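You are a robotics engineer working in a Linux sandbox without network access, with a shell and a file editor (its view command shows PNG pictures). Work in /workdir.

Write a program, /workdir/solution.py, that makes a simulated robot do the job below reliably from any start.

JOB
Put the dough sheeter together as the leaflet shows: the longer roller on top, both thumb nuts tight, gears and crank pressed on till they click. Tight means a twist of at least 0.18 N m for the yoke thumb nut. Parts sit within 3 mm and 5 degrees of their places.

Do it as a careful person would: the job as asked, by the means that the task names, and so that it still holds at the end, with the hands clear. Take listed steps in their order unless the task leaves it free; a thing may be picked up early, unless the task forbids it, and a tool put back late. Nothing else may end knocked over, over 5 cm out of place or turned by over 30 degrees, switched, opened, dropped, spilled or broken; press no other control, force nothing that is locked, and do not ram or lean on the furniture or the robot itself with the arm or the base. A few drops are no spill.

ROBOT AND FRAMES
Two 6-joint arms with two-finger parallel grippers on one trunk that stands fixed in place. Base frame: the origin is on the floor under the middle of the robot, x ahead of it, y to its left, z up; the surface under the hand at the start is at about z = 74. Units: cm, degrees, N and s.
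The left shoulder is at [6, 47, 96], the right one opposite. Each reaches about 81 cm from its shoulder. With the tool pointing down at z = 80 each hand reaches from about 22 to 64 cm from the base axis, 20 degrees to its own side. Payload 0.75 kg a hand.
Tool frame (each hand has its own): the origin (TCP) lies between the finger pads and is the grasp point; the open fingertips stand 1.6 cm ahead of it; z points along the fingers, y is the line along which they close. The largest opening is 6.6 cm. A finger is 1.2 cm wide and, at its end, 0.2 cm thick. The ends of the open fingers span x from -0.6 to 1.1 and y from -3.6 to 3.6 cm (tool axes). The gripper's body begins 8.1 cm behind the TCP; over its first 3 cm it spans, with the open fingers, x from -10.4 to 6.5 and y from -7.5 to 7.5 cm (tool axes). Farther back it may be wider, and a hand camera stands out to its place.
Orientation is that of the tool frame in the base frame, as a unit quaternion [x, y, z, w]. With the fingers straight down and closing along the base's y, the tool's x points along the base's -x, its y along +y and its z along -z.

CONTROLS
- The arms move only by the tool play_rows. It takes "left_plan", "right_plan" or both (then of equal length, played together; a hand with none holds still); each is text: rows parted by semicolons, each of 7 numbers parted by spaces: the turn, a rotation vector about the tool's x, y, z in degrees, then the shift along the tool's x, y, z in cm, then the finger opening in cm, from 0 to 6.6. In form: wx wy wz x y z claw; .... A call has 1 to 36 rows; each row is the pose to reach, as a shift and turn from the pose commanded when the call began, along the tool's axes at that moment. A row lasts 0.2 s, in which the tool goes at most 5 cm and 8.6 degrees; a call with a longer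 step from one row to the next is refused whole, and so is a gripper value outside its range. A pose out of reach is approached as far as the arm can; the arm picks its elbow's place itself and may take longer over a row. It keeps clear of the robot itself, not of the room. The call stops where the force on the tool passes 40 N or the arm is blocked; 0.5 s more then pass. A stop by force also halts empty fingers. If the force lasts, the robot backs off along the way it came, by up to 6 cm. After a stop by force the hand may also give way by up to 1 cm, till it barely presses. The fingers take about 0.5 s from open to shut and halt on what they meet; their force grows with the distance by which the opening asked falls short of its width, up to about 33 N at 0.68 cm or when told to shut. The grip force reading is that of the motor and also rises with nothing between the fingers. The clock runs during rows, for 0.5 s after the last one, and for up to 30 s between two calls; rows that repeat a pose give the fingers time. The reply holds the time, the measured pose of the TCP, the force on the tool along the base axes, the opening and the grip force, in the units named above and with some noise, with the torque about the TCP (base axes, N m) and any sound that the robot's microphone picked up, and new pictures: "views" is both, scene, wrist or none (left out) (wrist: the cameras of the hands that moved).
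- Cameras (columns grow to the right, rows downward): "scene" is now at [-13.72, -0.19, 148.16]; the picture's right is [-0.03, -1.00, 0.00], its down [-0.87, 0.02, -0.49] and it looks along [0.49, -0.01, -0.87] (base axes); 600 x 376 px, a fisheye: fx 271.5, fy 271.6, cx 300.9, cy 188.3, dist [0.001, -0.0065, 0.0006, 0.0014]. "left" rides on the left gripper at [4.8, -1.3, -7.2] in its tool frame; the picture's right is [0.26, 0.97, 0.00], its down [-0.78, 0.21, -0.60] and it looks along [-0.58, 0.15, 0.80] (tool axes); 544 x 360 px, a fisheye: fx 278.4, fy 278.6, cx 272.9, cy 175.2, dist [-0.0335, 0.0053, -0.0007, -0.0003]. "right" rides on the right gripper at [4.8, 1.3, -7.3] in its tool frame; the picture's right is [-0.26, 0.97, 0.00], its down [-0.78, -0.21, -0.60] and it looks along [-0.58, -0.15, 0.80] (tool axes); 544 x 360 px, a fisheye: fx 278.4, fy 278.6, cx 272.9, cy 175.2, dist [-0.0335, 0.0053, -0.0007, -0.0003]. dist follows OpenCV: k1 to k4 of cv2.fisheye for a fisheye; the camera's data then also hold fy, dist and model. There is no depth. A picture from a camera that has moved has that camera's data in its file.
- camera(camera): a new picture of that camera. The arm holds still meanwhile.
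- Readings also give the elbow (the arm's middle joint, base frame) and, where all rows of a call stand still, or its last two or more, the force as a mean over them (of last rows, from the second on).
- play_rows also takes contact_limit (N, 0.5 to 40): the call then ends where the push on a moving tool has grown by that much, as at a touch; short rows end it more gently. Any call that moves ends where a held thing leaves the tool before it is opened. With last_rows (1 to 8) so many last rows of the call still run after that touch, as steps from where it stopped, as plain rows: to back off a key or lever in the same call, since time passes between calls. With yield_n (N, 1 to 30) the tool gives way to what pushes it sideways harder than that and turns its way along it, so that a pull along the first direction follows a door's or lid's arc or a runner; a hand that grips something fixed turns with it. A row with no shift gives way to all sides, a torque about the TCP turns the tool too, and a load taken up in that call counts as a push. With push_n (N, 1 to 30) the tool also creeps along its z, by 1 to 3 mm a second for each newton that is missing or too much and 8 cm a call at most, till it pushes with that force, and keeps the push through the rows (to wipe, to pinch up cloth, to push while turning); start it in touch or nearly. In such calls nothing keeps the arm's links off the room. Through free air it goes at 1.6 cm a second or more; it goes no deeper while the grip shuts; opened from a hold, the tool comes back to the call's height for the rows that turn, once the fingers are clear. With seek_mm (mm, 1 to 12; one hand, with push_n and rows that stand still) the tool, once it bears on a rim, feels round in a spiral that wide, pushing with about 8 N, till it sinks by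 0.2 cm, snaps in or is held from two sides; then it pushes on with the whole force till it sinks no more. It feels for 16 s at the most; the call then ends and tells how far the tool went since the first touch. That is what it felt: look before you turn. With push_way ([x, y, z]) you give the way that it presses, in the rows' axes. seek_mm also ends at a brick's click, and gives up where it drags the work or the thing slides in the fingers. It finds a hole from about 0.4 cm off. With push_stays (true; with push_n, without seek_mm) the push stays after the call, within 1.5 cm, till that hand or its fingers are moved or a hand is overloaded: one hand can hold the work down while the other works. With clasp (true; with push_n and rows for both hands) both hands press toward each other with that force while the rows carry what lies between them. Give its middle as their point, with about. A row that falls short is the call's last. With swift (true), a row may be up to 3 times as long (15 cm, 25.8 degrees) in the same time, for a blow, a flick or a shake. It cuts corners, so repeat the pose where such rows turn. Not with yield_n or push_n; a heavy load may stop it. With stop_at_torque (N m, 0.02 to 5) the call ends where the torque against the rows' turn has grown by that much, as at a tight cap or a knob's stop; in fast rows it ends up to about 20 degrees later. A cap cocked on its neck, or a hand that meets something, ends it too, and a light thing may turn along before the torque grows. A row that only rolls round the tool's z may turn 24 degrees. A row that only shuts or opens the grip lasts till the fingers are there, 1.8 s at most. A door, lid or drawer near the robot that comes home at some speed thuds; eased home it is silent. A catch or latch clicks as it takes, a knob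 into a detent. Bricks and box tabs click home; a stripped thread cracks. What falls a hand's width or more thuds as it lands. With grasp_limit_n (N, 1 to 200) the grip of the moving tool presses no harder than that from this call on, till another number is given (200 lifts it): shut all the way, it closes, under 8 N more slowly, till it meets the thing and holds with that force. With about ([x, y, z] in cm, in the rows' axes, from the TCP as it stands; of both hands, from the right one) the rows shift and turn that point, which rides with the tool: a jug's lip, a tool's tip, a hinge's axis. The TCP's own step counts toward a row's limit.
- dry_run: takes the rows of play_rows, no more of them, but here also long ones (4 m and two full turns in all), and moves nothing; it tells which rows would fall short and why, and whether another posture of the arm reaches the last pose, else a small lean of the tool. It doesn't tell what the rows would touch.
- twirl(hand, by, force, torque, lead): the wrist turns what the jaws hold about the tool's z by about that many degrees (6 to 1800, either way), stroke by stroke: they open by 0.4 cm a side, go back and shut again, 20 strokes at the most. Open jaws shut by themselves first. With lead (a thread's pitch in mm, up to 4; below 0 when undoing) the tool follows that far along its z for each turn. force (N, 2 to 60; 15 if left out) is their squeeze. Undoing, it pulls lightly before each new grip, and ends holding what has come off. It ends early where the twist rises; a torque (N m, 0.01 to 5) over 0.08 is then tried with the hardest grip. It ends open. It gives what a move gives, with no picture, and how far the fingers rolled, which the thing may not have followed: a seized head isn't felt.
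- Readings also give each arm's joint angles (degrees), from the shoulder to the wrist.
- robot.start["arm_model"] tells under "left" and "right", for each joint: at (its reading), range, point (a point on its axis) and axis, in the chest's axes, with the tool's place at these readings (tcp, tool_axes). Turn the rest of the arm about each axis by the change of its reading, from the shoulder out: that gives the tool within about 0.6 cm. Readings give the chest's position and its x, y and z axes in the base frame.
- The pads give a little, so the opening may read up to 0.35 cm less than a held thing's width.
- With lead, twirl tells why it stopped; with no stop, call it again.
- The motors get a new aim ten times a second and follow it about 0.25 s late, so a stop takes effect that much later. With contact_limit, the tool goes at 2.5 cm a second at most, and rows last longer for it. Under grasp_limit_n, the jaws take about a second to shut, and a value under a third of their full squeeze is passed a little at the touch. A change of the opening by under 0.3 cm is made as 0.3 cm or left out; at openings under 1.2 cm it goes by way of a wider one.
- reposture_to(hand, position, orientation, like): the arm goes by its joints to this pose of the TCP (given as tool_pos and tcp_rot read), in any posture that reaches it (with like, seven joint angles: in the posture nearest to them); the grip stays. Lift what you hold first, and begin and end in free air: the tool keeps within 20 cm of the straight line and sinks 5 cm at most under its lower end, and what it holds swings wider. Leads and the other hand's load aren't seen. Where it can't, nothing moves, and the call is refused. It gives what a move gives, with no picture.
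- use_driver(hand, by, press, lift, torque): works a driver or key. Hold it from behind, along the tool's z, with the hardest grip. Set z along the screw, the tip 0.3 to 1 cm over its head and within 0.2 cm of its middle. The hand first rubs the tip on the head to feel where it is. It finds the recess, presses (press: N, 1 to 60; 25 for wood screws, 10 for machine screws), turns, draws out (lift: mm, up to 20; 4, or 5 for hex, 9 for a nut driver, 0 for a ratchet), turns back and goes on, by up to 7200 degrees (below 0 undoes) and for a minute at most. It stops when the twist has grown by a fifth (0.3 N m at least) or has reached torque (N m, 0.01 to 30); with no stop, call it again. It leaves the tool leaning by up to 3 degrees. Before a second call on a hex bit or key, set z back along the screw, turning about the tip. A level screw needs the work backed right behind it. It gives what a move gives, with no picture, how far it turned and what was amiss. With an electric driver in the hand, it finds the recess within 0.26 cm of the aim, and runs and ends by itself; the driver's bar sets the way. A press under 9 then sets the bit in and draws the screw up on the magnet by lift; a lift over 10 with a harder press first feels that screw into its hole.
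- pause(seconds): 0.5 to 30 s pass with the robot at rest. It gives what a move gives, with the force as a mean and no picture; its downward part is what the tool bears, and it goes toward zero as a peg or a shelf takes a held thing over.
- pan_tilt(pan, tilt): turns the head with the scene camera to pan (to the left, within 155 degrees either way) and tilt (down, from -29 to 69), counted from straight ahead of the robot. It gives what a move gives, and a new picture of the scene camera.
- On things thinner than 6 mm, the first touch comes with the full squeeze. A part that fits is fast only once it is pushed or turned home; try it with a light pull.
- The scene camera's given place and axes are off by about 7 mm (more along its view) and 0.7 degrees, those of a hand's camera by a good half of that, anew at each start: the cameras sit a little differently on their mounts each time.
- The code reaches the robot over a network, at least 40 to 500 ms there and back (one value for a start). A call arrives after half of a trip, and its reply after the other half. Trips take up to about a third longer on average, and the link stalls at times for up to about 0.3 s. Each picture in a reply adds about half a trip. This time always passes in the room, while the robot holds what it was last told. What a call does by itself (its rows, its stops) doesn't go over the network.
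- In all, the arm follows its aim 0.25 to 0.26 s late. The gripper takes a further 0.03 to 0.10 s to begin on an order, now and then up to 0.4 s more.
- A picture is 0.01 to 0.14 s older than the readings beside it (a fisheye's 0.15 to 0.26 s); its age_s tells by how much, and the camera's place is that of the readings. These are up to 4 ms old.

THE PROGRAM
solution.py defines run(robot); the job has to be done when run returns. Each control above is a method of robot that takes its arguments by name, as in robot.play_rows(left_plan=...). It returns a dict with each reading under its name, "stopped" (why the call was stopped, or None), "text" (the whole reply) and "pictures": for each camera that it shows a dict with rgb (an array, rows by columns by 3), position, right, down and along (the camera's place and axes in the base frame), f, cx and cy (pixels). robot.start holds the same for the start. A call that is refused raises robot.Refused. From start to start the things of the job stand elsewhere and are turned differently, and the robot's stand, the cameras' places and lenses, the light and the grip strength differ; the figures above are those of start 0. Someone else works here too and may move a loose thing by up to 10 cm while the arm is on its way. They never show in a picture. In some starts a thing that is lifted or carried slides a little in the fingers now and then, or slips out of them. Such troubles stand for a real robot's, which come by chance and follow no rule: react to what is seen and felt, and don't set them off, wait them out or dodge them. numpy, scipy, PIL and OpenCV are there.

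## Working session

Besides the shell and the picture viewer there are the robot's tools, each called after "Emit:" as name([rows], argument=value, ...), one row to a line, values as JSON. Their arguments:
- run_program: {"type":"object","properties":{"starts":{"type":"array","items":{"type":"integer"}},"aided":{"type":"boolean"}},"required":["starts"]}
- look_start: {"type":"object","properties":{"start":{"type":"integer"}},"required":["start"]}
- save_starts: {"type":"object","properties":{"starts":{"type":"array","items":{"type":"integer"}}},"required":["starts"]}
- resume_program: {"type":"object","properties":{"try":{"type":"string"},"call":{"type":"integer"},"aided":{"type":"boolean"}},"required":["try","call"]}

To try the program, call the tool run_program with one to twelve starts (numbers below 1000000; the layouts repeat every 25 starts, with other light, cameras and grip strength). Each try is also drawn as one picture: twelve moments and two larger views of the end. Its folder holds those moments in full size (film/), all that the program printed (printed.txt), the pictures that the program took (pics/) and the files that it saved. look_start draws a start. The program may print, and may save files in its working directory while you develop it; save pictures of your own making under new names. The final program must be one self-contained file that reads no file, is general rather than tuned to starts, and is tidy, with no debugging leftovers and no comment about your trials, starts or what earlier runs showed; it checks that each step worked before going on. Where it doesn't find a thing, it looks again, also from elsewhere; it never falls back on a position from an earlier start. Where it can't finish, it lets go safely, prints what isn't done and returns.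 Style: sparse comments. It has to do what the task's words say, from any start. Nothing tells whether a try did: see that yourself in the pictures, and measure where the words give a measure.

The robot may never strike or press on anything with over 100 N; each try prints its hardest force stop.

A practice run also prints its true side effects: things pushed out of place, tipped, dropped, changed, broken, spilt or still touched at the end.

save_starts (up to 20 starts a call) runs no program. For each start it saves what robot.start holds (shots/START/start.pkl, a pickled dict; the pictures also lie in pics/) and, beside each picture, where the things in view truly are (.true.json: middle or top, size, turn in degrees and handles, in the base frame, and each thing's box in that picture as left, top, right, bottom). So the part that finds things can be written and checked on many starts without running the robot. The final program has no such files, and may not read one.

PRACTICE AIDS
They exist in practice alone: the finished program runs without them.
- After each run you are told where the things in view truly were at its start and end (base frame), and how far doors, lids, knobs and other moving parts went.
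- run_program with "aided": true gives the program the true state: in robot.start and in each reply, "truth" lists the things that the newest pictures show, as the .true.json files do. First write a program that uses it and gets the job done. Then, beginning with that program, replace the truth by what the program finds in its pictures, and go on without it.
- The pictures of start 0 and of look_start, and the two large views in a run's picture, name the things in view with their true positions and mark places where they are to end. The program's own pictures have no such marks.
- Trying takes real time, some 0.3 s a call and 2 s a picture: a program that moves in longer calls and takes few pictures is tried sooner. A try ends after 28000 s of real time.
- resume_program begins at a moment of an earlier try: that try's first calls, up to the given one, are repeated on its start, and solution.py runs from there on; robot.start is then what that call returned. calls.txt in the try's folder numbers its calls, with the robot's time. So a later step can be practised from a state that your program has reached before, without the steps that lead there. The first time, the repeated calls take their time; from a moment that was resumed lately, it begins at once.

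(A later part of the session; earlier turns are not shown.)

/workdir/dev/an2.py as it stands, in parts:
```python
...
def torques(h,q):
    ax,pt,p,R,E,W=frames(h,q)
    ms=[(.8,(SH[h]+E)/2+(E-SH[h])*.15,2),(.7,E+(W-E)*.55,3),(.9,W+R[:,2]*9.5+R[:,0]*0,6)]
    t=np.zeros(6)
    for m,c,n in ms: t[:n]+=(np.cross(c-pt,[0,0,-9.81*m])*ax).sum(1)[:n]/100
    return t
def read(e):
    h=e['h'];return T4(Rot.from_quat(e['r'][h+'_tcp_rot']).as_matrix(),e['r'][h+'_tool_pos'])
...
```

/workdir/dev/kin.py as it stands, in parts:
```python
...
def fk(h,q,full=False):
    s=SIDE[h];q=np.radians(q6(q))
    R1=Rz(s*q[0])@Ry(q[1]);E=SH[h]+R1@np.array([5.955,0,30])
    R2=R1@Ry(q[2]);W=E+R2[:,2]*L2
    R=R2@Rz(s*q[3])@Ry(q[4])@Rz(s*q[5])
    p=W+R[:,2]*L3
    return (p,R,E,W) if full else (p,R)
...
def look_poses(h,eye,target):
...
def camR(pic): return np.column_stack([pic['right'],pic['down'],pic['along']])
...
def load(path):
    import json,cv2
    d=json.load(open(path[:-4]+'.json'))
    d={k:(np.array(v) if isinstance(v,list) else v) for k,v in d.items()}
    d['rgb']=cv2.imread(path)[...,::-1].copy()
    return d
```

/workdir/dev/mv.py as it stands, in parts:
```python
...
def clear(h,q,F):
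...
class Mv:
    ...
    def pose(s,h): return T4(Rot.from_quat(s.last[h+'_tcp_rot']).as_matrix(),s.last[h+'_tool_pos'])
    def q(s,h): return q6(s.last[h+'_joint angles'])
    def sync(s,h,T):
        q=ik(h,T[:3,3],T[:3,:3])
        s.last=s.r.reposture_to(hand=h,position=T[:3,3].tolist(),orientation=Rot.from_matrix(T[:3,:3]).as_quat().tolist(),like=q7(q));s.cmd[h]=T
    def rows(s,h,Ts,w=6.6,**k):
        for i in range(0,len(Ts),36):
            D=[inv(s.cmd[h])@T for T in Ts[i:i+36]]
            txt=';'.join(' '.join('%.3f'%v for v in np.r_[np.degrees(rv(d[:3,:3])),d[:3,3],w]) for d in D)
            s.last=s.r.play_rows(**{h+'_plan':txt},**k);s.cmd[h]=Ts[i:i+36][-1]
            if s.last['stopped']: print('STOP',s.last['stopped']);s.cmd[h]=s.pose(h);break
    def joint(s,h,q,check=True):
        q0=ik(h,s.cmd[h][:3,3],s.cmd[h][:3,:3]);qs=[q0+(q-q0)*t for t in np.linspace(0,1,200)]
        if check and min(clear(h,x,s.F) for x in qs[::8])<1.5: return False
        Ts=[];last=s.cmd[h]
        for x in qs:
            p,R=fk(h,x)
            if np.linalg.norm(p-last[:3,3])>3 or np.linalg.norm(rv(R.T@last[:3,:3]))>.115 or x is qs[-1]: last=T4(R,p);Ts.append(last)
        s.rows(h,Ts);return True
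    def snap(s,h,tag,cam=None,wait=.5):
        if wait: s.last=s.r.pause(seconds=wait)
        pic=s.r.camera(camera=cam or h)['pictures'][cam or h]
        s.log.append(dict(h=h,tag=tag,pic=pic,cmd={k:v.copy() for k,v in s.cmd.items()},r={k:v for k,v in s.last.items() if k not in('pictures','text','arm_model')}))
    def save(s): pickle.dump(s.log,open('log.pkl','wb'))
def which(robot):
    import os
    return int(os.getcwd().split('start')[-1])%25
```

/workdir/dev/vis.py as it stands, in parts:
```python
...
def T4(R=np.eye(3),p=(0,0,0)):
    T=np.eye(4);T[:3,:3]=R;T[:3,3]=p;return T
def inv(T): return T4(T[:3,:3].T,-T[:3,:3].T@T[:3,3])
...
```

```bash
cd /workdir; cat > dev/an3.py <<'EOF'
from an2 import *
for st in (0,8):
    res=pickle.load(open(f'/workdir/tmp/an1_{st}.pkl','rb'))
    for h in SH:
        E=[e for e in res if e['h']==h];qp=None
        for n,e in enumerate(E[:24] if st==0 else E[20:24]+E[-8:]):
            qc=ik(h,e['cmd'][:3,3],e['cmd'][:3,:3]);q=ik(h,read(e)[:3,3],read(e)[:3,:3])
            print(st,h[0],e['tag'],'dq_cmd',(qc-qp) if qp is not None else 0,'err',q-qc,'xyz',read(e)[:3,3]-e['cmd'][:3,3],'tq',torques(h,q)[1:5].round(1),np.array(e['r'][h+'_wrist_force']).round(0));qp=qc
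EOF
cd dev; python an3.py | sed 's/  */ /g' | head -60
```

```text
0 l view dq_cmd 0 err [0.17 0.29 1.1 0.03 0.1 0.1 ] xyz [-0.32 0.24 -1.1 ] tq [9. 4.2 0.1 0.4] [-2. 5. -1.]
0 l view dq_cmd [-24.74 17.72 -19.49 50.86 18.04 -21.14] err [-0.07 0.55 0.74 -0.34 0.05 -0.24] xyz [-0.03 0.23 -1.13] tq [ 9.8 4. -0.6 0.1] [-1. 1. 0.]
0 l view dq_cmd [ 9.73 -18.75 18.1 -25.63 -19.61 16.85] err [-0.14 2.08 0.25 0.12 0.01 -0.4 ] xyz [ 0.17 -0.02 -2.49] tq [ 9.1 4.2 -0.2 0.4] [ 4. -5. -0.]
0 l step dq_cmd [-0.08 0.19 -0.33 0.02 0.16 -0.04] err [-0.05 1.85 0.6 0.09 -0.13 -0.35] xyz [ 0.06 -0.01 -2.46] tq [ 9.1 4.2 -0.2 0.4] [ 3. -3. -0.]
0 l step dq_cmd [-0.08 0.19 -0.34 0.02 0.16 -0.03] err [ 0.02 1.71 0.79 0.06 -0.21 -0.29] xyz [-0.02 -0.02 -2.44] tq [ 9.1 4.2 -0.2 0.4] [-0. 0. -2.]
0 l step dq_cmd [-0.17 0.39 -0.68 0.04 0.33 -0.06] err [ 0.13 1.26 1.24 -0.02 -0.35 -0.18] xyz [-0.17 0.01 -2.24] tq [ 9.1 4.2 -0.2 0.4] [-3. 3. -2.]
0 l step dq_cmd [-0.33 0.8 -1.41 0.08 0.69 -0.12] err [ 0.18 0.45 1.44 -0.19 -0.37 0.01] xyz [-0.24 0.09 -1.49] tq [ 9.1 4.2 -0.2 0.4] [-5. 5. -2.]
0 l step dq_cmd [ 0.33 -0.8 1.41 -0.08 -0.69 0.12] err [-0.18 1.16 0.62 0. -0.08 -0.23] xyz [ 0.15 0.14 -1.73] tq [ 9.1 4.2 -0.2 0.4] [ 4. -4. 1.]
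0 l step dq_cmd [ 0.33 -0.77 1.35 -0.09 -0.66 0.13] err [-0.14 1.96 0.65 0. -0.16 -0.27] xyz [ 0.16 0.06 -2.62] tq [ 9.1 4.2 -0.2 0.4] [ 7. -7. 1.]
0 l step dq_cmd [-0.14 -0.44 0.78 0.16 -0.27 -0.29] err [ 0. 2. 0.51 -0.15 -0.03 0.12] xyz [ 0.06 -0.01 -2.6 ] tq [ 9. 4.2 -0.2 0.4] [ 6. -7. 1.]
0 l step dq_cmd [-0.14 -0.44 0.76 0.16 -0.26 -0.29] err [ 0.12 2.04 0.46 -0.16 0. -0.01] xyz [-0.04 -0.09 -2.61] tq [ 9. 4.2 -0.2 0.4] [ 3. -5. 1.]
0 l step dq_cmd [-0.29 -0.85 1.48 0.32 -0.49 -0.57] err [ 0.12 2.27 -0.07 -0.23 0.39 0.13] xyz [-0.01 -0.13 -2.55] tq [ 9. 4.2 -0.2 0.4] [ 4. -7. 0.]
0 l step dq_cmd [ 0.29 0.85 -1.48 -0.32 0.49 0.57] err [-0.18 1.23 1.14 0.12 -0.16 -0.39] xyz [ 0.04 0.21 -2.14] tq [ 9. 4.2 -0.2 0.4] [-2. 2. -2.]
0 l step dq_cmd [ 0.28 0.88 -1.54 -0.32 0.52 0.58] err [-0.2 0.32 1.36 0.14 -0.42 -0.41] xyz [ 0.04 0.27 -1.24] tq [ 9. 4.2 -0.2 0.4] [-4. 5. -2.]
0 l step dq_cmd [ 0. 0.04 -0.65 -0.12 0.57 0.24] err [-0.14 0.36 1.45 0.08 -0.49 -0.21] xyz [ 0.01 0.24 -1.35] tq [ 9. 4.2 -0.2 0.4] [-3. 5. -2.]
0 l step dq_cmd [ 0. 0.05 -0.67 -0.12 0.58 0.24] err [-0.12 0.29 1.66 0.16 -0.49 -0.39] xyz [-0.06 0.25 -1.41] tq [ 9. 4.2 -0.2 0.4] [-5. 5. -2.]
0 l step dq_cmd [ 0. 0.14 -1.4 -0.24 1.19 0.48] err [-0.13 0.45 1.17 0.09 -0.18 -0.27] xyz [-0.01 0.2 -1.3 ] tq [ 9. 4.2 -0.2 0.4] [-4. 6. -2.]
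0 l step dq_cmd [ 0. -0.14 1.4 0.24 -1.19 -0.48] err [-0.15 0.53 0.42 -0.07 -0.01 -0.02] xyz [ 0.12 0.14 -0.9 ] tq [ 9. 4.2 -0.2 0.4] [ 2. -3. 2.]
0 l step dq_cmd [ 0. -0.1 1.32 0.25 -1.15 -0.48] err [-0.15 0.79 -0.18 -0.14 0.31 0.12] xyz [ 0.17 0.08 -0.83] tq [ 9. 4.2 -0.2 0.4] [ 2. -2. 2.]
0 l view dq_cmd [ 3.44 2.01 -2.05 -31.35 11.32 -267.21] err [-0.24 0.43 0.89 0.27 -0.34 0.29] xyz [ 0.04 0.22 -1.01] tq [9. 4.1 0.2 0.3] [-3. 2. -0.]
0 l view dq_cmd [ 16.51 -18.22 44.52 -54.1 -38.31 2.96] err [-0.07 1.81 0.06 0.9 0.14 -0.21] xyz [ 0.02 0.06 -1.99] tq [7.5 4. 0.4 0.1] [ 2. -5. -1.]
0 l view dq_cmd [-27.99 5.39 -22.28 87.05 52.7 94.73] err [ 0.18 0.37 1.02 -0.43 -0.29 -0.12] xyz [-0.24 0.21 -0.89] tq [ 7.6 3.7 -0.3 -0. ] [-3. 2. -2.]
0 l view dq_cmd [-10.52 -7.91 30.51 35.24 -14.6 11. ] err [ 0.05 1.71 -0.08 -0.42 0.19 -0. ] xyz [-0.1 0.08 -1.29] tq [ 6.5 3.3 -0.6 -0.3] [ 3. -2. -1.]
0 l view dq_cmd [ 14. 2.35 -15.97 -39.94 -30.09 -126.52] err [-0.13 0.31 0.96 0.08 0.24 0.2 ] xyz [-0.26 0.39 -1.01] tq [ 7.4 4.1 -0.1 0.4] [-3. 4. -0.]
0 r view dq_cmd 0 err [-0.03 0.4 0.7 -0.53 0.01 0.22] xyz [-0.31 -0.28 -0.81] tq [ 8. 3.6 -0.4 -0.1] [-4. -2. -0.]
0 r view dq_cmd [ 32.15 -6.2 -17. -32.81 -2.29 297.64] err [-0.13 1.94 0.93 -0.04 0.2 0.08] xyz [ 0.06 -0.14 -2.59] tq [ 8.2 4.1 -0.1 0.3] [ 0. 0. -1.]
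0 r view dq_cmd [-14.85 -10.46 45.19 62.81 -36.86 -25.17] err [ 0.05 1.7 0.06 -0.43 0.02 -0.12] xyz [-0.09 -0.04 -1.66] tq [ 6.8 3.7 -0.3 0. ] [ 4. 2. -1.]
0 r step dq_cmd [-0.08 0.13 -0.2 -0.1 0.09 0.07] err [ 0.12 1.51 0.43 0.14 -0.18 -0.56] xyz [-0.2 -0.05 -1.65] tq [ 6.8 3.7 -0.3 0. ] [ 2. 2. -2.]
0 r step dq_cmd [-0.08 0.13 -0.21 -0.1 0.09 0.07] err [ 0.18 1.35 0.56 -0.02 -0.13 -0.34] xyz [-0.31 -0.06 -1.62] tq [ 6.8 3.7 -0.3 0. ] [ 1. 2. -1.]
0 r step dq_cmd [-0.16 0.27 -0.41 -0.2 0.19 0.15] err [ 0.18 1.02 1.03 0.08 -0.4 -0.43] xyz [-0.4 -0.2 -1.61] tq [ 6.8 3.7 -0.3 0. ] [-1. -1. -1.]
0 r step dq_cmd [-0.32 0.54 -0.83 -0.41 0.37 0.29] err [ 0.12 0.53 0.87 -0.26 -0.15 -0.22] xyz [-0.38 -0.2 -1.11] tq [ 6.8 3.8 -0.4 0. ] [-3. -0. -1.]
0 r step dq_cmd [ 0.32 -0.54 0.83 0.41 -0.37 -0.29] err [-0.2 1.07 0.13 -0.34 0.2 -0.13] xyz [-0. -0.19 -1.13] tq [ 6.8 3.8 -0.4 0. ] [ 3. 2. -1.]
0 r step dq_cmd [ 0.33 -0.53 0.82 0.41 -0.37 -0.29] err [-0.23 1.63 0.21 -0.01 0.22 -0.4 ] xyz [-0.02 -0.2 -1.64] tq [ 6.8 3.7 -0.3 0. ] [ 4. 1. -1.]
0 r step dq_cmd [ 0.24 0.19 -0.29 -0.16 -0.15 0.33] err [-0.16 1.38 0.62 0.24 0.1 -0.64] xyz [-0.18 -0.25 -1.65] tq [ 6.8 3.7 -0.3 0. ] [ 2. 2. -1.]
0 r step dq_cmd [ 0.23 0.19 -0.29 -0.17 -0.15 0.33] err [-0.26 1.2 0.84 0.02 0.19 -0.52] xyz [-0.23 -0.39 -1.66] tq [ 6.8 3.7 -0.3 0. ] [-0. -1. -2.]
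0 r step dq_cmd [ 0.46 0.38 -0.58 -0.35 -0.29 0.68] err [-0.04 0.75 1. -0.16 -0.02 -0.17] xyz [-0.36 -0.33 -1.39] tq [ 6.8 3.8 -0.3 0. ] [-1. -1. 0.]
0 r step dq_cmd [-0.46 -0.38 0.58 0.35 0.29 -0.68] err [ 0.14 1.14 0.34 -0.46 -0.23 0.08] xyz [-0.17 -0.08 -1.34] tq [ 6.8 3.8 -0.3 0. ] [ 1. 1. -2.]
0 r step dq_cmd [-0.47 -0.37 0.58 0.33 0.29 -0.66] err [ 0.12 1.46 0.12 -0.16 -0.38 -0.19] xyz [-0.01 -0.02 -1.44] tq [ 6.8 3.7 -0.3 0. ] [ 3. 2. -0.]
0 r step dq_cmd [ 0. -0.28 -0.23 -0.76 0.2 0.89] err [ 0.08 1.68 0.33 0.02 -0.3 -0.41] xyz [-0.09 -0.07 -1.75] tq [ 6.8 3.7 -0.3 0. ] [ 4. 2. -2.]
0 r step dq_cmd [ 0. -0.28 -0.24 -0.75 0.21 0.88] err [ 0.16 1.69 0.66 0.19 -0.54 -0.53] xyz [-0.18 -0.11 -1.96] tq [ 6.8 3.7 -0.3 0. ] [ 2. 2. -2.]
0 r step dq_cmd [ 0. -0.54 -0.49 -1.47 0.44 1.74] err [ 0.08 1.62 1.01 0.03 -0.28 -0.39] xyz [-0.34 -0.24 -2.15] tq [ 6.7 3.8 -0.3 0. ] [-1. 1. -2.]
0 r step dq_cmd [ 0. 0.54 0.49 1.47 -0.44 -1.74] err [ 0.1 1.02 0.55 -0.04 -0.01 -0.29] xyz [-0.27 -0.09 -1.31] tq [ 6.7 3.8 -0.3 0. ] [ 1. 0. -1.]
0 r step dq_cmd [ 0. 0.55 0.47 1.5 -0.42 -1.77] err [ 0.05 0.48 0.3 0.06 0.07 -0.41] xyz [-0.17 -0.04 -0.64] tq [ 6.7 3.8 -0.3 0. ] [2. 1. 1.]
0 r view dq_cmd [ 6.24 -2.99 1.12 -2.7 -7.34 -17.51] err [-0.25 1.7 0.06 0.23 0.48 -0.05] xyz [ 0.03 -0.09 -1.62] tq [ 6.6 3.9 -0.3 0.1] [ 3. 2. -1.]
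0 r view dq_cmd [ 16.51 32.18 -72.52 -69.33 65.8 38.19] err [-0.03 0.3 1.18 -0.07 -0.4 0.08] xyz [-0.02 -0.14 -0.97] tq [9.2 3.9 0.1 0.2] [-3. -6. -3.]
0 r view dq_cmd [ 5.45 -43.61 85.79 -62.83 -51.61 -196.48] err [-0.22 1.34 0.32 -0.31 -0.09 0.84] xyz [ 0.11 -0.16 -1.18] tq [ 5.2 3.7 0.4 -0.1] [ 3. 2. -2.]
0 r view dq_cmd [-21.56 12.46 -31.04 97.77 30.36 80.24] err [ 0.16 0.43 0.75 -0.63 -0.13 -0.05] xyz [-0.17 -0.23 -0.88] tq [ 6.6 3.8 -0.4 0.1] [-3. -1. -0.]
0 r view dq_cmd [ -7.79 21.79 -34.06 -18. 8.15 -169.33] err [ 0.13 0.36 1.09 -0.03 -0.37 -0.16] xyz [-0.26 -0.04 -0.98] tq [ 8.6 4. -0.2 0.2] [-5. -4. -2.]
8 l view dq_cmd 0 err [ 0.03 1.93 0.61 -0. 0.04 0.17] xyz [-0.02 -0.03 -2.36] tq [ 8.5 4.1 -0.3 0.3] [ 2. -2. -1.]
8 l view dq_cmd [ 6.08 -16.82 47.4 9.53 -50.96 -6.96] err [-0.08 1.98 -0.02 0.38 0.06 -0.5 ] xyz [ 0. 0.04 -1.84] tq [ 6.8 3.8 -0.1 0.4] [ 3. -4. -1.]
8 l view dq_cmd [-20.7 27.97 -43.39 24.92 39.83 30.27] err [-0.06 0.68 0.48 -0.69 -0.05 -0.08] xyz [-0.05 0.24 -1.21] tq [ 9.2 4. -0.6 0. ] [-4. 2. -0.]
8 l view dq_cmd [ 6.86 -14.3 18.54 -12.35 11.12 -86.94] err [-0.1 1.96 0.29 -0.12 -0.23 0.12] xyz [ 0.05 0.13 -1.92] tq [ 7.9 3.7 -0.5 -0.1] [ 4. -3. -1.]
8 l view dq_cmd [ 35.61 -6.43 12.08 -104.71 -4.81 -81.57] err [0.24 1.76 0.44 0.14 0.04 0.37] xyz [-0.24 0.02 -1.75] tq [ 7.2 3.6 0.6 -0.2] [ 1. -5. -1.]
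8 l view dq_cmd [-11.68 6.56 -22.92 27.02 4.8 -57.41] err [-0.02 0.16 0.96 0.17 -0.21 0.21] xyz [-0.17 0.21 -0.75] tq [8. 3.9 0.4 0.1] [-2. 4. -1.]
8 l view dq_cmd [-12.09 -8.12 8.33 49.18 -17.37 193.64] err [ 0.09 1.77 0.25 -0.18 0.22 -0.28] xyz [-0.04 -0.03 -1.96] tq [ 7.6 4.1 -0.2 0.4] [ 4. -4. 0.]
8 l view dq_cmd [ 19.72 -4.44 17.25 -72.61 -18.51 -238.58] err [ 0.01 1.72 -0.02 0.56 0.18 -0.41] xyz [ 0.01 -0.09 -1.77] tq [7.2 4.1 0.4 0.2] [ 2. -5. -1.]
8 l view dq_cmd [ 0.56 18.27 -22.43 12.73 47.92 121.12] err [-0.09 0.5 0.28 0.21 0.02 -0.61] xyz [-0.04 0.16 -0.61] tq [ 8.2 3.6 0.5 -0.2] [-1. 3. -0.]
8 l view dq_cmd [ -24.82 6.81 -34.86 40.11 -8.4 -131.13] err [-0.01 0.78 0.01 -0.34 0.71 0.12] xyz [-0. 0.17 -0.98] tq [9.2 4.1 0. 0.4] [-5. 4. -1.]
8 l view dq_cmd [ -2.81 -23.36 45.88 32.6 -36.41 279.47] err [ 0.14 1.87 0.33 0.08 0.05 -0.75] xyz [-0.02 -0.21 -2.15] tq [ 7.5 4.3 -0.3 0.5] [ 3. -3. 0.]
8 l view dq_cmd [ 27.05 27.97 -35.03 -56.45 33.55 -0.21] err [-0.12 0.77 0.19 0.39 -0.01 0.01] xyz [-0.03 0.1 -0.99] tq [9.4 4. 0.3 0.2] [-1. 4. -1.]
```

```bash
cd /workdir; cat > solution.py <<'EOF'
import sys; sys.path.insert(0,'/workdir/dev')
from mv import *
np.set_printoptions(suppress=True,precision=2,linewidth=200)
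def run(robot):
    F=pickle.load(open('/workdir/tmp/layouts.pkl','rb'))[which(robot)][0]
    m=Mv(robot,F);rng=np.random.default_rng(which(robot))
    for h in SH: m.sync(h,m.pose(h))
    home=np.array([10,-15,105,0,80,10.])
    for h in SH: m.joint(h,home,False)
    h='left';log=[]
    def rd(): T=m.pose(h);return ik(h,T[:3,3],T[:3,:3])
    def go(qs): m.rows(h,[T4(*fk(h,q)[::-1]) for q in qs])
    for q0 in (np.array([20,25,65,5,85,10.]),np.array([20,0,100,25,65,40.])):
        m.joint(h,q0,False);q=q0.copy()
        for n in range(40):
            q1=q0+rng.normal(0,[.3,1,.8,.5,.5,.5]);N=1 if n<20 else 5
            go([q+(q1-q)*(k+1)/N for k in range(N)]);q=q1;r=[rd()]
            if n%2==0:
                for s in (.5,2): m.last=robot.pause(seconds=s);r.append(rd())
            log.append(('step',N,q.copy(),r))
        A=np.array([.35,1.3,1.,.6,.6,.6])
        for n in range(24):
            q1=q0+rng.normal(0,[.3,1,.8,.5,.5,.5]);hold=1+n%3;M=8
            go([q1+A*(-1)**k*(1-k/M*.8) for k in range(M) for _ in range(hold)]+[q1]);q=q1
            log.append(('dith',hold,q.copy(),[rd()]))
    pickle.dump(log,open('log.pkl','wb'))
EOF
```

```text
(no output)
```

Emit:
run_program(starts=[0])

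```text
start 0: the program ran to its end; ended at 485 s after 214 calls; force stops 0; side effects: none; picture: runs/009_start0/film.png
truly, at the start (base frame, cm): brass bottom bearing middle [28.8, 24.3, 74.7], turned 95.0 degrees; brass bottom bearing middle [27.6, 18.6, 74.7], turned 106.0 degrees; white middle bearing middle [52.1, 2.7, 75.9], turned 28.0 degrees; white middle bearing middle [23.3, -0.6, 75.9], turned 21.0 degrees; black top bearing middle [27.5, 10.7, 75.7], turned 163.0 degrees; black top bearing middle [61.3, 7.8, 75.7], turned -173.0 degrees; lower sheeter roller middle [42.8, 20.7, 76.6], turned 13.0 degrees; upper sheeter roller middle [50.5, 21.7, 76.6], turned -167.0 degrees; green sheeter yoke middle [50.6, -28.2, 74.5], turned -100.0 degrees; green sheeter yoke middle [37.8, -38.2, 74.5], turned -52.0 degrees; yoke thumb nut middle [66.1, -27.7, 74.6], turned -149.0 degrees; yoke thumb nut middle [43.8, -21.2, 74.6], turned 88.0 degrees; white sheeter gear middle [49.5, -54.8, 75.1], turned -161.0 degrees; red sheeter gear middle [32.7, -28.1, 75.1], turned 70.0 degrees; sheeter crank middle [57.7, -8.6, 75.0], turned 36.0 degrees; roller rest middle [46.4, 22.5, 74.7], turned -77.0 degrees
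truly, at the end (base frame, cm): brass bottom bearing middle [28.8, 24.3, 74.7], turned 95.0 degrees; brass bottom bearing middle [27.6, 18.6, 74.7], turned 106.0 degrees; white middle bearing middle [52.1, 2.7, 75.9], turned 28.0 degrees; white middle bearing middle [23.3, -0.6, 75.9], turned 21.0 degrees; black top bearing middle [27.5, 10.7, 75.7], turned 163.0 degrees; black top bearing middle [61.3, 7.8, 75.7], turned -173.0 degrees; lower sheeter roller middle [42.8, 20.7, 76.6], turned 13.0 degrees; upper sheeter roller middle [50.5, 21.7, 76.6], turned -167.0 degrees; green sheeter yoke middle [50.6, -28.2, 74.5], turned -100.0 degrees; green sheeter yoke middle [37.8, -38.2, 74.5], turned -52.0 degrees; yoke thumb nut middle [66.1, -27.7, 74.6], turned -149.0 degrees; yoke thumb nut middle [43.8, -21.2, 74.6], turned 88.0 degrees; white sheeter gear middle [49.5, -54.8, 75.1], turned -161.0 degrees; red sheeter gear middle [32.7, -28.1, 75.1], turned 70.0 degrees; sheeter crank middle [57.7, -8.6, 75.0], turned 36.0 degrees; roller rest middle [46.4, 22.5, 74.7], turned -77.0 degrees
```

```bash
cd /workdir; python - <<'EOF'
import pickle,glob,numpy as np
np.set_printoptions(suppress=True,precision=2,linewidth=200,formatter={'float':lambda x:'%5.2f'%x})
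log=pickle.load(open(sorted(glob.glob('runs/*/log.pkl'))[-1],'rb'))
p=None
for n,(t,N,q,r) in enumerate(log[:64]):
    if p is not None: print(t,N,'stuck-err',p-q,'err',r[0]-q,*(['then',r[1]-r[0],r[2]-r[1]] if len(r)>1 and n<14 else []))
    p=r[-1]
EOF
```

```text
step 1 stuck-err [-0.37 -0.51  1.44  0.41  0.10  0.07] err [-0.21  0.41  1.00  0.28  0.01 -0.01]
step 1 stuck-err [ 0.87  1.58  1.43  0.01 -0.03  0.17] err [ 0.07  1.72  0.65  0.06  0.28  0.09] then [-0.02 -0.06  0.00 -0.02 -0.05 -0.13] [ 0.02 -0.04 -0.04 -0.03 -0.03  0.14]
step 1 stuck-err [-0.75  0.35 -0.27 -1.05  0.26 -0.24] err [-0.09  0.38  0.01 -0.29  0.18 -0.21]
step 1 stuck-err [-0.23  1.33  0.50  0.85  0.08 -0.14] err [-0.26  1.28  0.68  0.38 -0.05 -0.15] then [ 0.00 -0.00 -0.04 -0.00  0.04  0.00] [ 0.04 -0.12  0.14 -0.03 -0.13  0.04]
step 1 stuck-err [ 0.36  1.47  0.32 -0.38 -0.48 -0.18] err [ 0.14  1.43  0.49 -0.07 -0.35  0.05]
step 1 stuck-err [ 0.04  1.35 -0.26 -0.54  0.39 -0.53] err [-0.01  1.46  0.31 -0.24 -0.04 -0.20] then [ 0.02 -0.06  0.11 -0.00 -0.06  0.02] [ 0.01 -0.04  0.03 -0.00  0.01  0.01]
step 1 stuck-err [-0.58  0.45  0.87  0.67 -1.45 -0.39] err [-0.22  0.39  0.80  0.39 -0.08 -0.05]
step 1 stuck-err [-0.36 -0.14  0.73  0.84  0.65  0.60] err [-0.08  0.22  0.61 -0.03  0.28  0.33] then [ 0.05 -0.04  0.10 -0.14 -0.14  0.06] [ 0.00  0.05 -0.07 -0.00  0.01  0.00]
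step 1 stuck-err [ 0.90  1.15  0.59 -1.12  0.74  1.05] err [ 0.25  1.23  0.49 -0.40  0.27  0.32]
step 1 stuck-err [-0.01  2.80 -0.56  0.19 -0.49  0.12] err [-0.04  2.00 -0.09  0.08 -0.12  0.00] then [ 0.02 -0.04  0.03 -0.11  0.05  0.03] [ 0.01 -0.07  0.02 -0.00  0.05  0.02]
step 1 stuck-err [-0.62 -0.61  0.83  0.82  0.12 -0.42] err [-0.06  0.43  0.73 -0.04 -0.02 -0.07]
step 1 stuck-err [ 0.11  2.37 -0.22 -0.49  0.33 -0.20] err [ 0.21  1.72  0.41 -0.40 -0.17  0.34] then [-0.02 -0.03  0.00  0.11  0.00 -0.03] [-0.01 -0.06  0.01  0.00  0.06 -0.01]
step 1 stuck-err [ 0.47 -1.00  1.73 -0.63 -0.26  1.32] err [ 0.21  0.17  1.17 -0.31 -0.19  0.44]
step 1 stuck-err [ 0.61  1.54  0.86 -1.27 -0.00 -0.95] err [ 0.13  1.64  0.45 -0.19  0.35 -0.10]
step 1 stuck-err [-0.18  0.55  1.20  0.87 -0.19  0.22] err [-0.09  0.56  1.03  0.00 -0.16  0.26]
step 1 stuck-err [-0.23  2.72  1.76  0.33 -0.28  0.28] err [-0.21  1.84  1.11  0.19 -0.14  0.03]
step 1 stuck-err [-0.06  2.31 -1.00  0.07  0.61  0.17] err [-0.10  1.88  0.07  0.12  0.08 -0.03]
step 1 stuck-err [ 0.53  0.42  1.23 -0.58 -0.24  0.18] err [ 0.21  0.31  1.01 -0.15 -0.12  0.08]
step 1 stuck-err [-0.74  1.63 -0.97 -0.32 -0.29 -0.45] err [-0.17  1.59 -0.24 -0.18  0.02 -0.25]
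step 5 stuck-err [-0.20 -0.01  0.83  0.89  0.51  0.72] err [-0.14  0.36  0.88  0.15 -0.05  0.44]
step 5 stuck-err [ 0.52  1.08  1.17 -0.05  0.50 -0.19] err [ 0.15  1.16  0.46  0.00  0.42 -0.09]
step 5 stuck-err [-0.39  0.09  0.01 -1.03 -0.80 -0.53] err [-0.12  0.28  0.17 -0.23 -0.32 -0.07]
step 5 stuck-err [ 0.70  0.48 -0.09  0.14  0.28  0.19] err [ 0.22  0.60  0.04  0.10  0.32  0.05]
step 5 stuck-err [-0.59  2.18  1.83  0.37  0.91 -0.29] err [-0.03  1.95  1.02 -0.05  0.01 -0.06]
step 5 stuck-err [ 0.19  1.49 -0.11  0.08 -0.31  1.28] err [ 0.16  1.33  0.16  0.04  0.23  0.35]
step 5 stuck-err [-0.02  1.52  0.43  0.99 -0.04 -0.24] err [ 0.01  1.55  0.34  0.18  0.12 -0.17]
step 5 stuck-err [ 0.25  1.67 -2.13 -1.00  0.41  0.54] err [ 0.11  1.56  0.16  0.04 -0.13  0.35]
step 5 stuck-err [-0.54  0.41  0.76 -0.01 -0.55 -0.58] err [-0.31  0.38  1.01 -0.01 -0.31 -0.35]
step 5 stuck-err [ 0.03  1.50  3.00 -0.50  1.11 -0.13] err [ 0.04  1.44  1.00 -0.07  0.31 -0.10]
step 5 stuck-err [ 0.28  2.33 -0.67  0.54 -0.44 -0.48] err [ 0.26  1.77  0.32 -0.09 -0.48  0.10]
step 5 stuck-err [ 0.27 -0.71  0.49  0.14  0.70  0.96] err [ 0.23  0.25  0.49 -0.02 -0.07  0.40]
step 5 stuck-err [-0.24  1.69  1.00 -1.08 -0.41  0.04] err [-0.12  1.69  0.62 -0.08  0.18 -0.11]
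step 5 stuck-err [ 0.36  0.85  1.06  1.11  0.17 -0.88] err [ 0.10  0.93  0.57 -0.02  0.38 -0.34]
step 5 stuck-err [-0.28  2.00 -0.09  0.32 -0.18 -0.67] err [-0.12  1.72  0.46  0.11 -0.31 -0.28]
step 5 stuck-err [ 0.10 -1.18  1.32 -0.83 -0.44  0.15] err [ 0.05  0.11  1.19 -0.32 -0.18  0.16]
step 5 stuck-err [ 0.10  2.98  1.25 -1.57 -0.24  1.45] err [ 0.07  2.03  0.67 -0.33  0.08  0.16]
step 5 stuck-err [ 0.26  0.59  0.39  0.57 -0.52 -0.78] err [ 0.19  0.55  0.48  0.10 -0.11 -0.46]
step 5 stuck-err [ 0.13  2.23  0.64  1.52 -0.21 -1.34] err [ 0.08  2.13  0.67  0.15  0.16 -0.03]
step 5 stuck-err [ 0.29  1.98  1.36 -0.26  2.26  1.34] err [ 0.24  1.85  0.83 -0.09  0.31  0.41]
dith 1 stuck-err [-0.53  1.01 -1.27 -0.33 -2.12 -0.26] err [-0.07  1.00  0.51  0.04 -0.22  0.08]
dith 2 stuck-err [ 0.44 -1.90  1.45  0.40  0.56  0.20] err [-0.02  1.30  0.15  0.08  0.10 -0.21]
dith 3 stuck-err [-0.46  4.77 -0.76 -0.95  0.53 -0.31] err [-0.10  1.07  0.14  0.02  0.32 -0.15]
dith 1 stuck-err [ 0.47 -2.20  1.35  0.67  0.52  0.11] err [-0.01  0.71  0.69 -0.04  0.03  0.15]
dith 2 stuck-err [-0.25  2.29  0.62 -0.17  0.20  0.39] err [ 0.05  0.97  0.41 -0.18 -0.06  0.16]
dith 3 stuck-err [-0.78  0.70  0.55  0.40 -0.28 -0.24] err [ 0.06  1.16  0.54 -0.07 -0.17 -0.08]
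dith 1 stuck-err [ 0.88  2.94  0.94 -1.45 -0.89  0.10] err [ 0.13  1.29  0.75 -0.09 -0.22  0.18]
dith 2 stuck-err [ 0.21  1.08  2.07  0.57  0.54  0.49] err [ 0.06  1.06  0.31 -0.15  0.03  0.19]
dith 3 stuck-err [ 0.18 -0.20 -1.10  0.63 -0.82 -0.69] err [ 0.11  1.21  0.24 -0.10  0.03  0.26]
dith 1 stuck-err [ 0.21  1.38 -0.47 -0.97  0.98  0.22] err [ 0.16  1.41  0.37  0.02 -0.24 -0.10]
dith 2 stuck-err [-0.49  1.33 -0.31  2.06 -1.00  0.33] err [ 0.03  1.13  0.57  0.11 -0.09 -0.15]
dith 3 stuck-err [ 0.43  2.40  0.97 -1.99  0.17  0.06] err [ 0.21  0.94  0.29 -0.37 -0.03  0.39]
dith 1 stuck-err [-0.20  1.42 -0.49 -0.25  0.24  0.30] err [-0.02  1.35  0.49 -0.10 -0.12  0.07]
dith 2 stuck-err [ 0.62 -0.43  1.04  0.27  0.03 -0.22] err [ 0.13  0.87  0.63 -0.27 -0.23  0.09]
dith 3 stuck-err [-0.43  1.66  0.57 -0.36 -0.81  0.38] err [-0.02  0.77  0.58 -0.16 -0.11 -0.20]
dith 1 stuck-err [ 0.18  2.17  0.40 -0.24 -0.25 -0.17] err [ 0.15  1.42  0.46 -0.22  0.07 -0.04]
dith 2 stuck-err [ 0.14  0.98  0.02  0.52  0.77 -0.33] err [ 0.09  1.12  0.43 -0.14  0.03  0.18]
dith 3 stuck-err [-0.25 -0.23  1.58 -0.28 -0.40  0.31] err [ 0.14  1.13  0.15 -0.16  0.12 -0.09]
dith 1 stuck-err [ 0.07  0.78  1.18 -1.89  0.22  0.34] err [ 0.09  0.89  0.46 -0.31  0.05  0.05]
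dith 2 stuck-err [ 0.16  1.56 -0.46  0.60 -0.57 -0.88] err [ 0.04  1.19  0.42  0.04 -0.02 -0.05]
dith 3 stuck-err [ 0.89 -0.86 -0.64  0.34  0.82  0.94] err [ 0.09  1.31  0.13 -0.25  0.02  0.25]
dith 1 stuck-err [-0.36  3.96  1.50 -0.85 -0.57 -0.03] err [ 0.17  1.51  0.54 -0.08 -0.02  0.26]
dith 2 stuck-err [-0.02 -0.50  0.80  0.62 -0.31 -0.30] err [ 0.13  1.21  0.50 -0.11 -0.01  0.19]
dith 3 stuck-err [ 0.28  1.42  0.50  0.33  0.89  0.49] err [ 0.10  1.16  0.29 -0.23  0.12 -0.02]
```

```bash
cd /workdir; ls -l --time-style=full-iso runs/008_start*/log.pkl runs/008_start*/pics/000_scene.png runs/009_start0/log.pkl runs/009_start0/pics/000_scene.png; python - <<'EOF'
import pickle,glob,numpy as np,sys
sys.path.insert(0,'dev')
from vis import *
np.set_printoptions(suppress=True,precision=5,linewidth=200)
log=pickle.load(open('runs/008_start0/log.pkl','rb'))
for e in log[3:5]:
    print(e['r']);print({k:v for k,v in e['pic'].items() if k!='rgb'})
D=[]
for e in log:
    h=e['h'];r=e['r'];R=Rot.from_quat(r[h+'_tcp_rot']).as_matrix();p=np.array(r[h+'_tool_pos'])
    if h!='left':continue
    p2,R2=fk(h,r[h+'_joint angles']);C=inv(T4(R,p))@T4(camR(e['pic']),e['pic']['position'])
    D.append(np.r_[p2-p,np.degrees(Rot.from_matrix(R2.T@R).as_rotvec()),C[:3,3],np.degrees(Rot.from_matrix(C[:3,:3]).as_rotvec())])
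print(np.mean(D,0),'\n',np.std(D,0))
EOF
```

```text
-rw-r--r-- 1 agent agent 63656100 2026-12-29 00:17:04.617515902 +0000 runs/008_start0/log.pkl
-rw-r--r-- 1 agent agent   330676 1970-01-01 00:00:00.000000000 +0000 runs/008_start0/pics/000_scene.png
-rw-r--r-- 1 agent agent 63656100 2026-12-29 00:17:28.009516757 +0000 runs/008_start13/log.pkl
-rw-r--r-- 1 agent agent   299049 1970-01-01 00:00:00.000000000 +0000 runs/008_start13/pics/000_scene.png
-rw-r--r-- 1 agent agent 63656100 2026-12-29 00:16:38.249514939 +0000 runs/008_start8/log.pkl
-rw-r--r-- 1 agent agent   262678 1970-01-01 00:00:00.000000000 +0000 runs/008_start8/pics/000_scene.png
-rw-r--r-- 1 agent agent    27801 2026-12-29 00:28:32.198543801 +0000 runs/009_start0/log.pkl
-rw-r--r-- 1 agent agent   330676 1970-01-01 00:00:00.000000000 +0000 runs/009_start0/pics/000_scene.png
{'stopped': None, 't': 21.8, 'left_tool_pos': [43.02, -5.36, 99.93], 'left_tcp_rot': [0.72, -0.618, 0.251, 0.193], 'left_wrist_force': [3.3, -3.1, -0.5], 'left_ft_torque': [-0.03, 0.0, -0.03], 'left_width': 6.6, 'left_finger_force': 0.0, 'left_joint angles': [49.6, 38.6, 0.0, 51.1, 19.7, 58.5, 142.7], 'left_elbow': [21.1, 29.21, 115.7], 'right_tool_pos': [36.98, -41.45, 106.24], 'right_tcp_rot': [0.002, 0.997, 0.013, 0.073], 'right_wrist_force': [1.6, 0.7, 0.9], 'right_ft_torque': [-0.02, 0.04, 0.01], 'right_width': 6.6, 'right_finger_force': 0.1, 'right_joint angles': [10.2, -14.0, 0.0, 105.1, -0.1, 80.4, 10.4], 'right_elbow': [4.5, -47.29, 126.5], "left joints allow a turn about the tool's z of": [310.0, -30.0], 'chest position': [-0.01, -0.0, 96.0], 'chest axes': [[1.0, 0.0, 0.0], [0.0, 1.0, 0.0], [0.0, 0.0, 1.0]], 'head pan, tilt': [-1.6, 60.7]}
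{'position': array([ 43.9 ,  -4.74, 108.63]), 'right': array([-0.9248, -0.3601,  0.1225]), 'down': array([-0.362 ,  0.9321,  0.0072]), 'along': array([-0.1167, -0.0376, -0.9925]), 'f': 278.4, 'cx': 272.9, 'cy': 175.2, 'fy': 278.6, 'dist': array([-0.0335,  0.0053, -0.0007, -0.0003]), 'model': 'fisheye', 'age_s': 0.168}
{'stopped': None, 't': 23.3, 'left_tool_pos': [43.04, -5.37, 99.95], 'left_tcp_rot': [0.72, -0.618, 0.251, 0.193], 'left_wrist_force': [-0.5, 0.3, -1.8], 'left_ft_torque': [-0.09, -0.04, 0.02], 'left_width': 6.6, 'left_finger_force': 0.0, 'left_joint angles': [49.6, 38.5, 0.0, 51.1, 19.7, 58.5, 142.7], 'left_elbow': [21.11, 29.19, 115.79], 'right_tool_pos': [36.97, -41.45, 106.24], 'right_tcp_rot': [0.002, 0.997, 0.013, 0.073], 'right_wrist_force': [1.6, 1.0, 0.0], 'right_ft_torque': [-0.02, 0.05, 0.01], 'right_width': 6.6, 'right_finger_force': 0.1, 'right_joint angles': [10.2, -14.0, 0.0, 105.1, -0.1, 80.4, 10.4], 'right_elbow': [4.5, -47.29, 126.5], "left joints allow a turn about the tool's z of": [310.0, -30.0], 'chest position': [-0.01, -0.0, 96.0], 'chest axes': [[1.0, 0.0, 0.0], [0.0, 1.0, 0.0], [0.0, 0.0, 1.0]], 'head pan, tilt': [-1.6, 60.7]}
{'position': array([ 43.88,  -4.73, 108.66]), 'right': array([-0.9248, -0.3601,  0.1223]), 'down': array([-0.362 ,  0.9322,  0.0071]), 'along': array([-0.1166, -0.0377, -0.9925]), 'f': 278.4, 'cx': 272.9, 'cy': 175.2, 'fy': 278.6, 'dist': array([-0.0335,  0.0053, -0.0007, -0.0003]), 'model': 'fisheye', 'age_s': 0.18}
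[  0.00643   0.00121   0.00582  -0.00361  -0.04621  -0.04798   4.80823  -1.23365  -7.22042 -31.18798 -24.00067  72.43032] 
 [0.02773 0.02237 0.04281 0.06026 0.06369 0.0523  0.03488 0.03024 0.03046 0.05414 0.05121 0.04625]
```

```bash
cd /workdir; cat > dev/an3.py <<'EOF'
from an2 import *
np.set_printoptions(formatter={'float':lambda x:'%5.2f'%x})
def best(h,r):
    q0=q6(r[h+'_joint angles']);R0=Rot.from_quat(r[h+'_tcp_rot']).as_matrix()
    def f(q):
        p,R,E,W=fk(h,q,True)
        return np.r_[(q-q0)/.03,(p-r[h+'_tool_pos'])/.01,(E-r[h+'_elbow'])/.01,np.degrees(Rot.from_matrix(R.T@R0).as_rotvec())/.04]
    o=least_squares(f,q0);return o.x,o.fun
if __name__=='__main__':
  R=[]
  for st in (0,8):
    res=pickle.load(open(f'/workdir/tmp/an1_{st}.pkl','rb'))
    for h in SH:
        E=[e for e in res if e['h']==h];qp=None
        for n,e in enumerate(E):
            qc=ik(h,e['cmd'][:3,3],e['cmd'][:3,:3]);q,r=best(h,e['r']);R.append(r)
            if e['tag']=='step' and n<21: print(st,h[0],'stuck',qp-qc,'err',q-qc,'moved',q-qp,np.array(e['r'][h+'_wrist_force']))
            qp=q
  print(np.mean(R,0),np.std(R,0))
EOF
cd dev; python an3.py | sed -n '1,34p;$p'
```

```text
0 l stuck [-0.08  1.97  0.43  0.11 -0.03 -0.38] err [-0.05  1.92  0.46  0.07 -0.03 -0.36] moved [ 0.03 -0.05  0.03 -0.04 -0.00  0.02] [ 3.30 -3.10 -0.50]
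0 l stuck [ 0.04  1.73  0.80  0.05 -0.19 -0.32] err [ 0.03  1.68  0.84  0.04 -0.22 -0.32] moved [-0.00 -0.05  0.04 -0.01 -0.03  0.00] [-0.50  0.30 -1.80]
0 l stuck [ 0.20  1.29  1.53 -0.00 -0.56 -0.26] err [ 0.14  1.27  1.22 -0.01 -0.34 -0.25] moved [-0.06 -0.02 -0.30 -0.01  0.22  0.01] [-2.60  3.40 -1.60]
0 l stuck [ 0.47  0.47  2.64 -0.09 -1.03 -0.13] err [ 0.16  0.43  1.50 -0.10 -0.43 -0.13] moved [-0.31 -0.04 -1.14 -0.00  0.60 -0.00] [-5.20  5.10 -2.50]
0 l stuck [-0.17  1.23  0.09 -0.02  0.26 -0.25] err [-0.17  1.23  0.51 -0.01 -0.01 -0.26] moved [-0.01 -0.01  0.42  0.01 -0.28 -0.01] [ 4.20 -4.30  0.70]
0 l stuck [-0.50  2.00 -0.85  0.08  0.65 -0.39] err [-0.14  2.01  0.55  0.04 -0.08 -0.30] moved [ 0.37  0.01  1.40 -0.04 -0.73  0.09] [ 7.10 -7.20  1.00]
0 l stuck [ 0.00  2.45 -0.22 -0.12  0.19 -0.01] err [-0.01  1.97  0.57 -0.08 -0.08  0.01] moved [-0.02 -0.48  0.79  0.04 -0.26  0.02] [ 6.30 -7.20  1.10]
0 l stuck [ 0.13  2.40 -0.19 -0.24  0.18  0.29] err [ 0.12  2.03  0.49 -0.19 -0.04 -0.02] moved [-0.00 -0.38  0.69  0.05 -0.22 -0.32] [ 2.90 -5.30  0.70]
0 l stuck [ 0.41  2.88 -0.98 -0.51  0.45  0.55] err [ 0.12  2.20  0.11 -0.21  0.19  0.05] moved [-0.29 -0.68  1.09  0.30 -0.26 -0.50] [ 4.20 -7.30  0.30]
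0 l stuck [-0.17  1.35  1.59  0.11 -0.30 -0.52] err [-0.14  1.28  1.07  0.06 -0.14 -0.33] moved [ 0.02 -0.07 -0.52 -0.05  0.17  0.19] [-2.00  2.50 -2.50]
0 l stuck [-0.43  0.40  2.61  0.38 -0.66 -0.91] err [-0.22  0.39  1.21  0.13 -0.28 -0.41] moved [ 0.21 -0.01 -1.39 -0.24  0.38  0.50] [-4.00  5.00 -1.60]
0 l stuck [-0.22  0.35  1.86  0.26 -0.86 -0.65] err [-0.18  0.37  1.45  0.16 -0.46 -0.33] moved [ 0.04  0.03 -0.42 -0.10  0.39  0.32] [-3.40  5.20 -1.60]
0 l stuck [-0.18  0.32  2.12  0.28 -1.04 -0.56] err [-0.15  0.32  1.61  0.18 -0.43 -0.40] moved [ 0.03 -0.00 -0.50 -0.10  0.61  0.16] [-5.20  4.70 -2.10]
0 l stuck [-0.15  0.18  3.01  0.42 -1.62 -0.88] err [-0.13  0.40  1.32  0.11 -0.36 -0.35] moved [ 0.02  0.22 -1.69 -0.31  1.26  0.53] [-3.50  5.50 -1.90]
0 l stuck [-0.13  0.54 -0.08 -0.12  0.83  0.13] err [-0.14  0.56  0.36 -0.13  0.01  0.01] moved [-0.01  0.02  0.44 -0.01 -0.82 -0.11] [ 1.60 -2.70  1.90]
0 l stuck [-0.14  0.66 -0.96 -0.37  1.16  0.49] err [-0.13  0.69  0.03 -0.17  0.13  0.09] moved [ 0.00  0.02  0.99  0.20 -1.03 -0.40] [ 2.10 -2.10  1.80]
0 r stuck [ 0.09  1.59  0.32  0.01 -0.06 -0.58] err [ 0.09  1.56  0.35  0.04 -0.08 -0.49] moved [-0.00 -0.03  0.03  0.03 -0.02  0.09] [ 1.80  1.60 -1.80]
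0 r stuck [ 0.18  1.43  0.56  0.14 -0.17 -0.57] err [ 0.19  1.34  0.61  0.11 -0.18 -0.47] moved [ 0.01 -0.09  0.05 -0.03 -0.01  0.10] [ 0.80  2.20 -1.30]
0 r stuck [ 0.35  1.07  1.02  0.31 -0.36 -0.61] err [ 0.13  1.06  1.02  0.22 -0.32 -0.61] moved [-0.22 -0.01 -0.01 -0.09  0.04  0.00] [-1.00 -0.90 -1.10]
0 r stuck [ 0.45  0.52  1.85  0.63 -0.69 -0.91] err [ 0.14  0.53  0.98  0.11 -0.29 -0.60] moved [-0.30  0.01 -0.87 -0.52  0.40  0.31] [-2.60 -0.40 -0.90]
0 r stuck [-0.18  1.06  0.14 -0.30  0.08 -0.30] err [-0.17  1.06  0.22 -0.08  0.07 -0.40] moved [ 0.00  0.00  0.07  0.22 -0.01 -0.10] [ 2.70  1.60 -0.80]
0 r stuck [-0.50  1.60 -0.60 -0.49  0.45 -0.11] err [-0.19  1.55  0.33  0.11  0.05 -0.52] moved [ 0.31 -0.05  0.94  0.60 -0.40 -0.41] [ 4.30  1.40 -1.10]
0 r stuck [-0.42  1.36  0.62  0.27  0.20 -0.85] err [-0.14  1.35  0.64  0.18  0.06 -0.56] moved [ 0.28 -0.01  0.03 -0.09 -0.14  0.28] [ 2.20  1.60 -0.70]
0 r stuck [-0.37  1.16  0.93  0.34  0.21 -0.90] err [-0.26  1.16  0.90  0.12  0.14 -0.60] moved [ 0.11 -0.01 -0.03 -0.22 -0.07  0.30] [-0.30 -0.90 -1.60]
0 r stuck [-0.72  0.78  1.48  0.47  0.42 -1.28] err [-0.08  0.74  1.05 -0.00  0.01 -0.36] moved [ 0.64 -0.04 -0.44 -0.47 -0.41  0.92] [-1.40 -0.80  0.30]
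0 r stuck [ 0.38  1.12  0.46 -0.35 -0.27  0.32] err [ 0.15  1.12  0.41 -0.26 -0.29 -0.16] moved [-0.23  0.00 -0.05  0.10 -0.01 -0.48] [ 0.70  0.80 -1.80]
0 r stuck [ 0.62  1.49 -0.17 -0.59 -0.58  0.50] err [ 0.12  1.49  0.07 -0.26 -0.37 -0.11] moved [-0.50 -0.00  0.24  0.32  0.21 -0.61] [ 3.30  2.40 -0.20]
0 r stuck [ 0.12  1.77  0.30  0.49 -0.57 -1.00] err [ 0.15  1.66  0.36  0.05 -0.46 -0.41] moved [ 0.03 -0.10  0.06 -0.44  0.11  0.59] [ 4.10  2.20 -1.60]
0 r stuck [ 0.15  1.94  0.60  0.80 -0.67 -1.30] err [ 0.13  1.78  0.59  0.31 -0.47 -0.69] moved [-0.02 -0.15 -0.01 -0.49  0.20  0.61] [ 1.50  2.00 -2.10]
0 r stuck [ 0.13  2.32  1.08  1.78 -0.91 -2.43] err [ 0.08  1.60  1.07  0.20 -0.33 -0.61] moved [-0.05 -0.72 -0.01 -1.58  0.58  1.82] [-0.60  1.20 -1.60]
0 r stuck [ 0.08  1.07  0.58 -1.27  0.11  1.13] err [ 0.09  1.04  0.53 -0.07  0.01 -0.29] moved [ 0.01 -0.03 -0.05  1.21 -0.11 -1.42] [ 0.70  0.40 -0.60]
0 r stuck [ 0.09  0.48  0.06 -1.57  0.42  1.48] err [ 0.09  0.49  0.30  0.01 -0.03 -0.33] moved [-0.00  0.00  0.24  1.58 -0.46 -1.82] [ 1.70  0.70  1.30]
8 l stuck [ 0.22 -0.05  1.71 -0.54 -0.45 -0.33] err [ 0.20 -0.04  1.63 -0.57 -0.45 -0.14] moved [-0.01  0.02 -0.08 -0.03  0.01  0.19] [-4.60  3.10 -1.50]
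8 l stuck [ 0.28 -0.24  1.97 -0.58 -0.61 -0.12] err [ 0.11  0.13  1.17 -0.21 -0.03 -0.11] moved [-0.17  0.37 -0.81  0.36  0.58  0.01] [-4.90  4.60 -2.80]
[-0.14  0.03  0.19  0.13  0.23  0.53  0.05  0.07 -0.02  0.07  0.14  0.01 -0.00 -0.73 -0.04] [ 0.99  1.18  1.09  0.87  0.72  0.59  0.97  0.96  0.79  2.50  2.73  2.55  1.05  1.04  1.06]
```

```bash
cd /workdir; cat > solution.py <<'EOF'
import sys; sys.path.insert(0,'/workdir/dev')
from mv import *
def run(robot):
    F=pickle.load(open('/workdir/tmp/layouts.pkl','rb'))[which(robot)][0]
    m=Mv(robot,F)
    for h in SH: m.sync(h,m.pose(h))
    home=np.array([10,-15,105,0,80,10.])
    for h in SH: m.joint(h,home,False)
    down=np.diag([-1.,1,-1]);c=np.array([38,17,112.])
    m.joint('left',ik('left',c,down@Rz(np.radians(0))),False)
    for eye,tg,angs in (([38,-10,112],[38,17,119],(0,45,90,180)),([38,-2,98],[38,17,120],(180,90,0))):
        o=[x for x in look_poses('right',eye,tg)];o.sort(key=lambda x:abs(x[3][3])+.3*abs(x[3][5])-x[3][4]*.2)
        print(o[0][3]);m.joint('right',o[0][3],False)
        for a in angs:
            m.joint('left',ik('left',c,down@Rz(np.radians(a))),False);m.snap('right','hand')
    m.joint('left',home,False)
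    o=look_poses('right',[38,-15,92],[10,0,84]);o.sort(key=lambda x:-x[1][2]-x[2][2,2]*-20)
    m.joint('right',home,False)
    for eye,tg in (([30,-25,103],[14,-5,84]),([26,-20,97],[14,-20,80])):
        o=[x for x in look_poses('right',eye,tg) if clear('right',x[3],F)>2 and x[3][4]>10 and abs(x[3][3])<90]
        if o and m.joint('right',o[0][3]): m.snap('right','plate')
    m.save()
EOF
python - <<'EOF'
import sys; sys.path.insert(0,'/workdir/dev')
from mv import *
np.set_printoptions(suppress=True,precision=1,linewidth=200)
down=np.diag([-1.,1,-1]);c=np.array([38,17,112.])
F=pickle.load(open('/workdir/tmp/layouts.pkl','rb'))[0][0]
for a in (0,45,90,180): print(ik('left',c,down@Rz(np.radians(a))))
for eye,tg in (([38,-10,112],[38,17,119]),([38,-2,98],[38,17,120])):
    o=[x for x in look_poses('right',eye,tg)];o.sort(key=lambda x:abs(x[3][3])+.3*abs(x[3][5])-x[3][4]*.2)
    print(o[0][1],o[0][3],clear('right',o[0][3],F))
EOF
```

```text
[ 43.2  19.1  52.4  -0.  108.6  43.2]
[ 43.2  19.1  52.4  -0.  108.6  -1.8]
[ 43.2  19.1  52.4  -0.  108.6 -46.8]
[  43.2   19.1   52.4   -0.   108.6 -136.8]
[ 37.9  -1.4 113.9] [ 36.4  21.1  72.1  71.7  70.2 -74. ] 17.930577341015
[ 37.6   3.9 104.6] [ 41.4  62.   48.  118.5 100.2 -75.3] 0.0
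```

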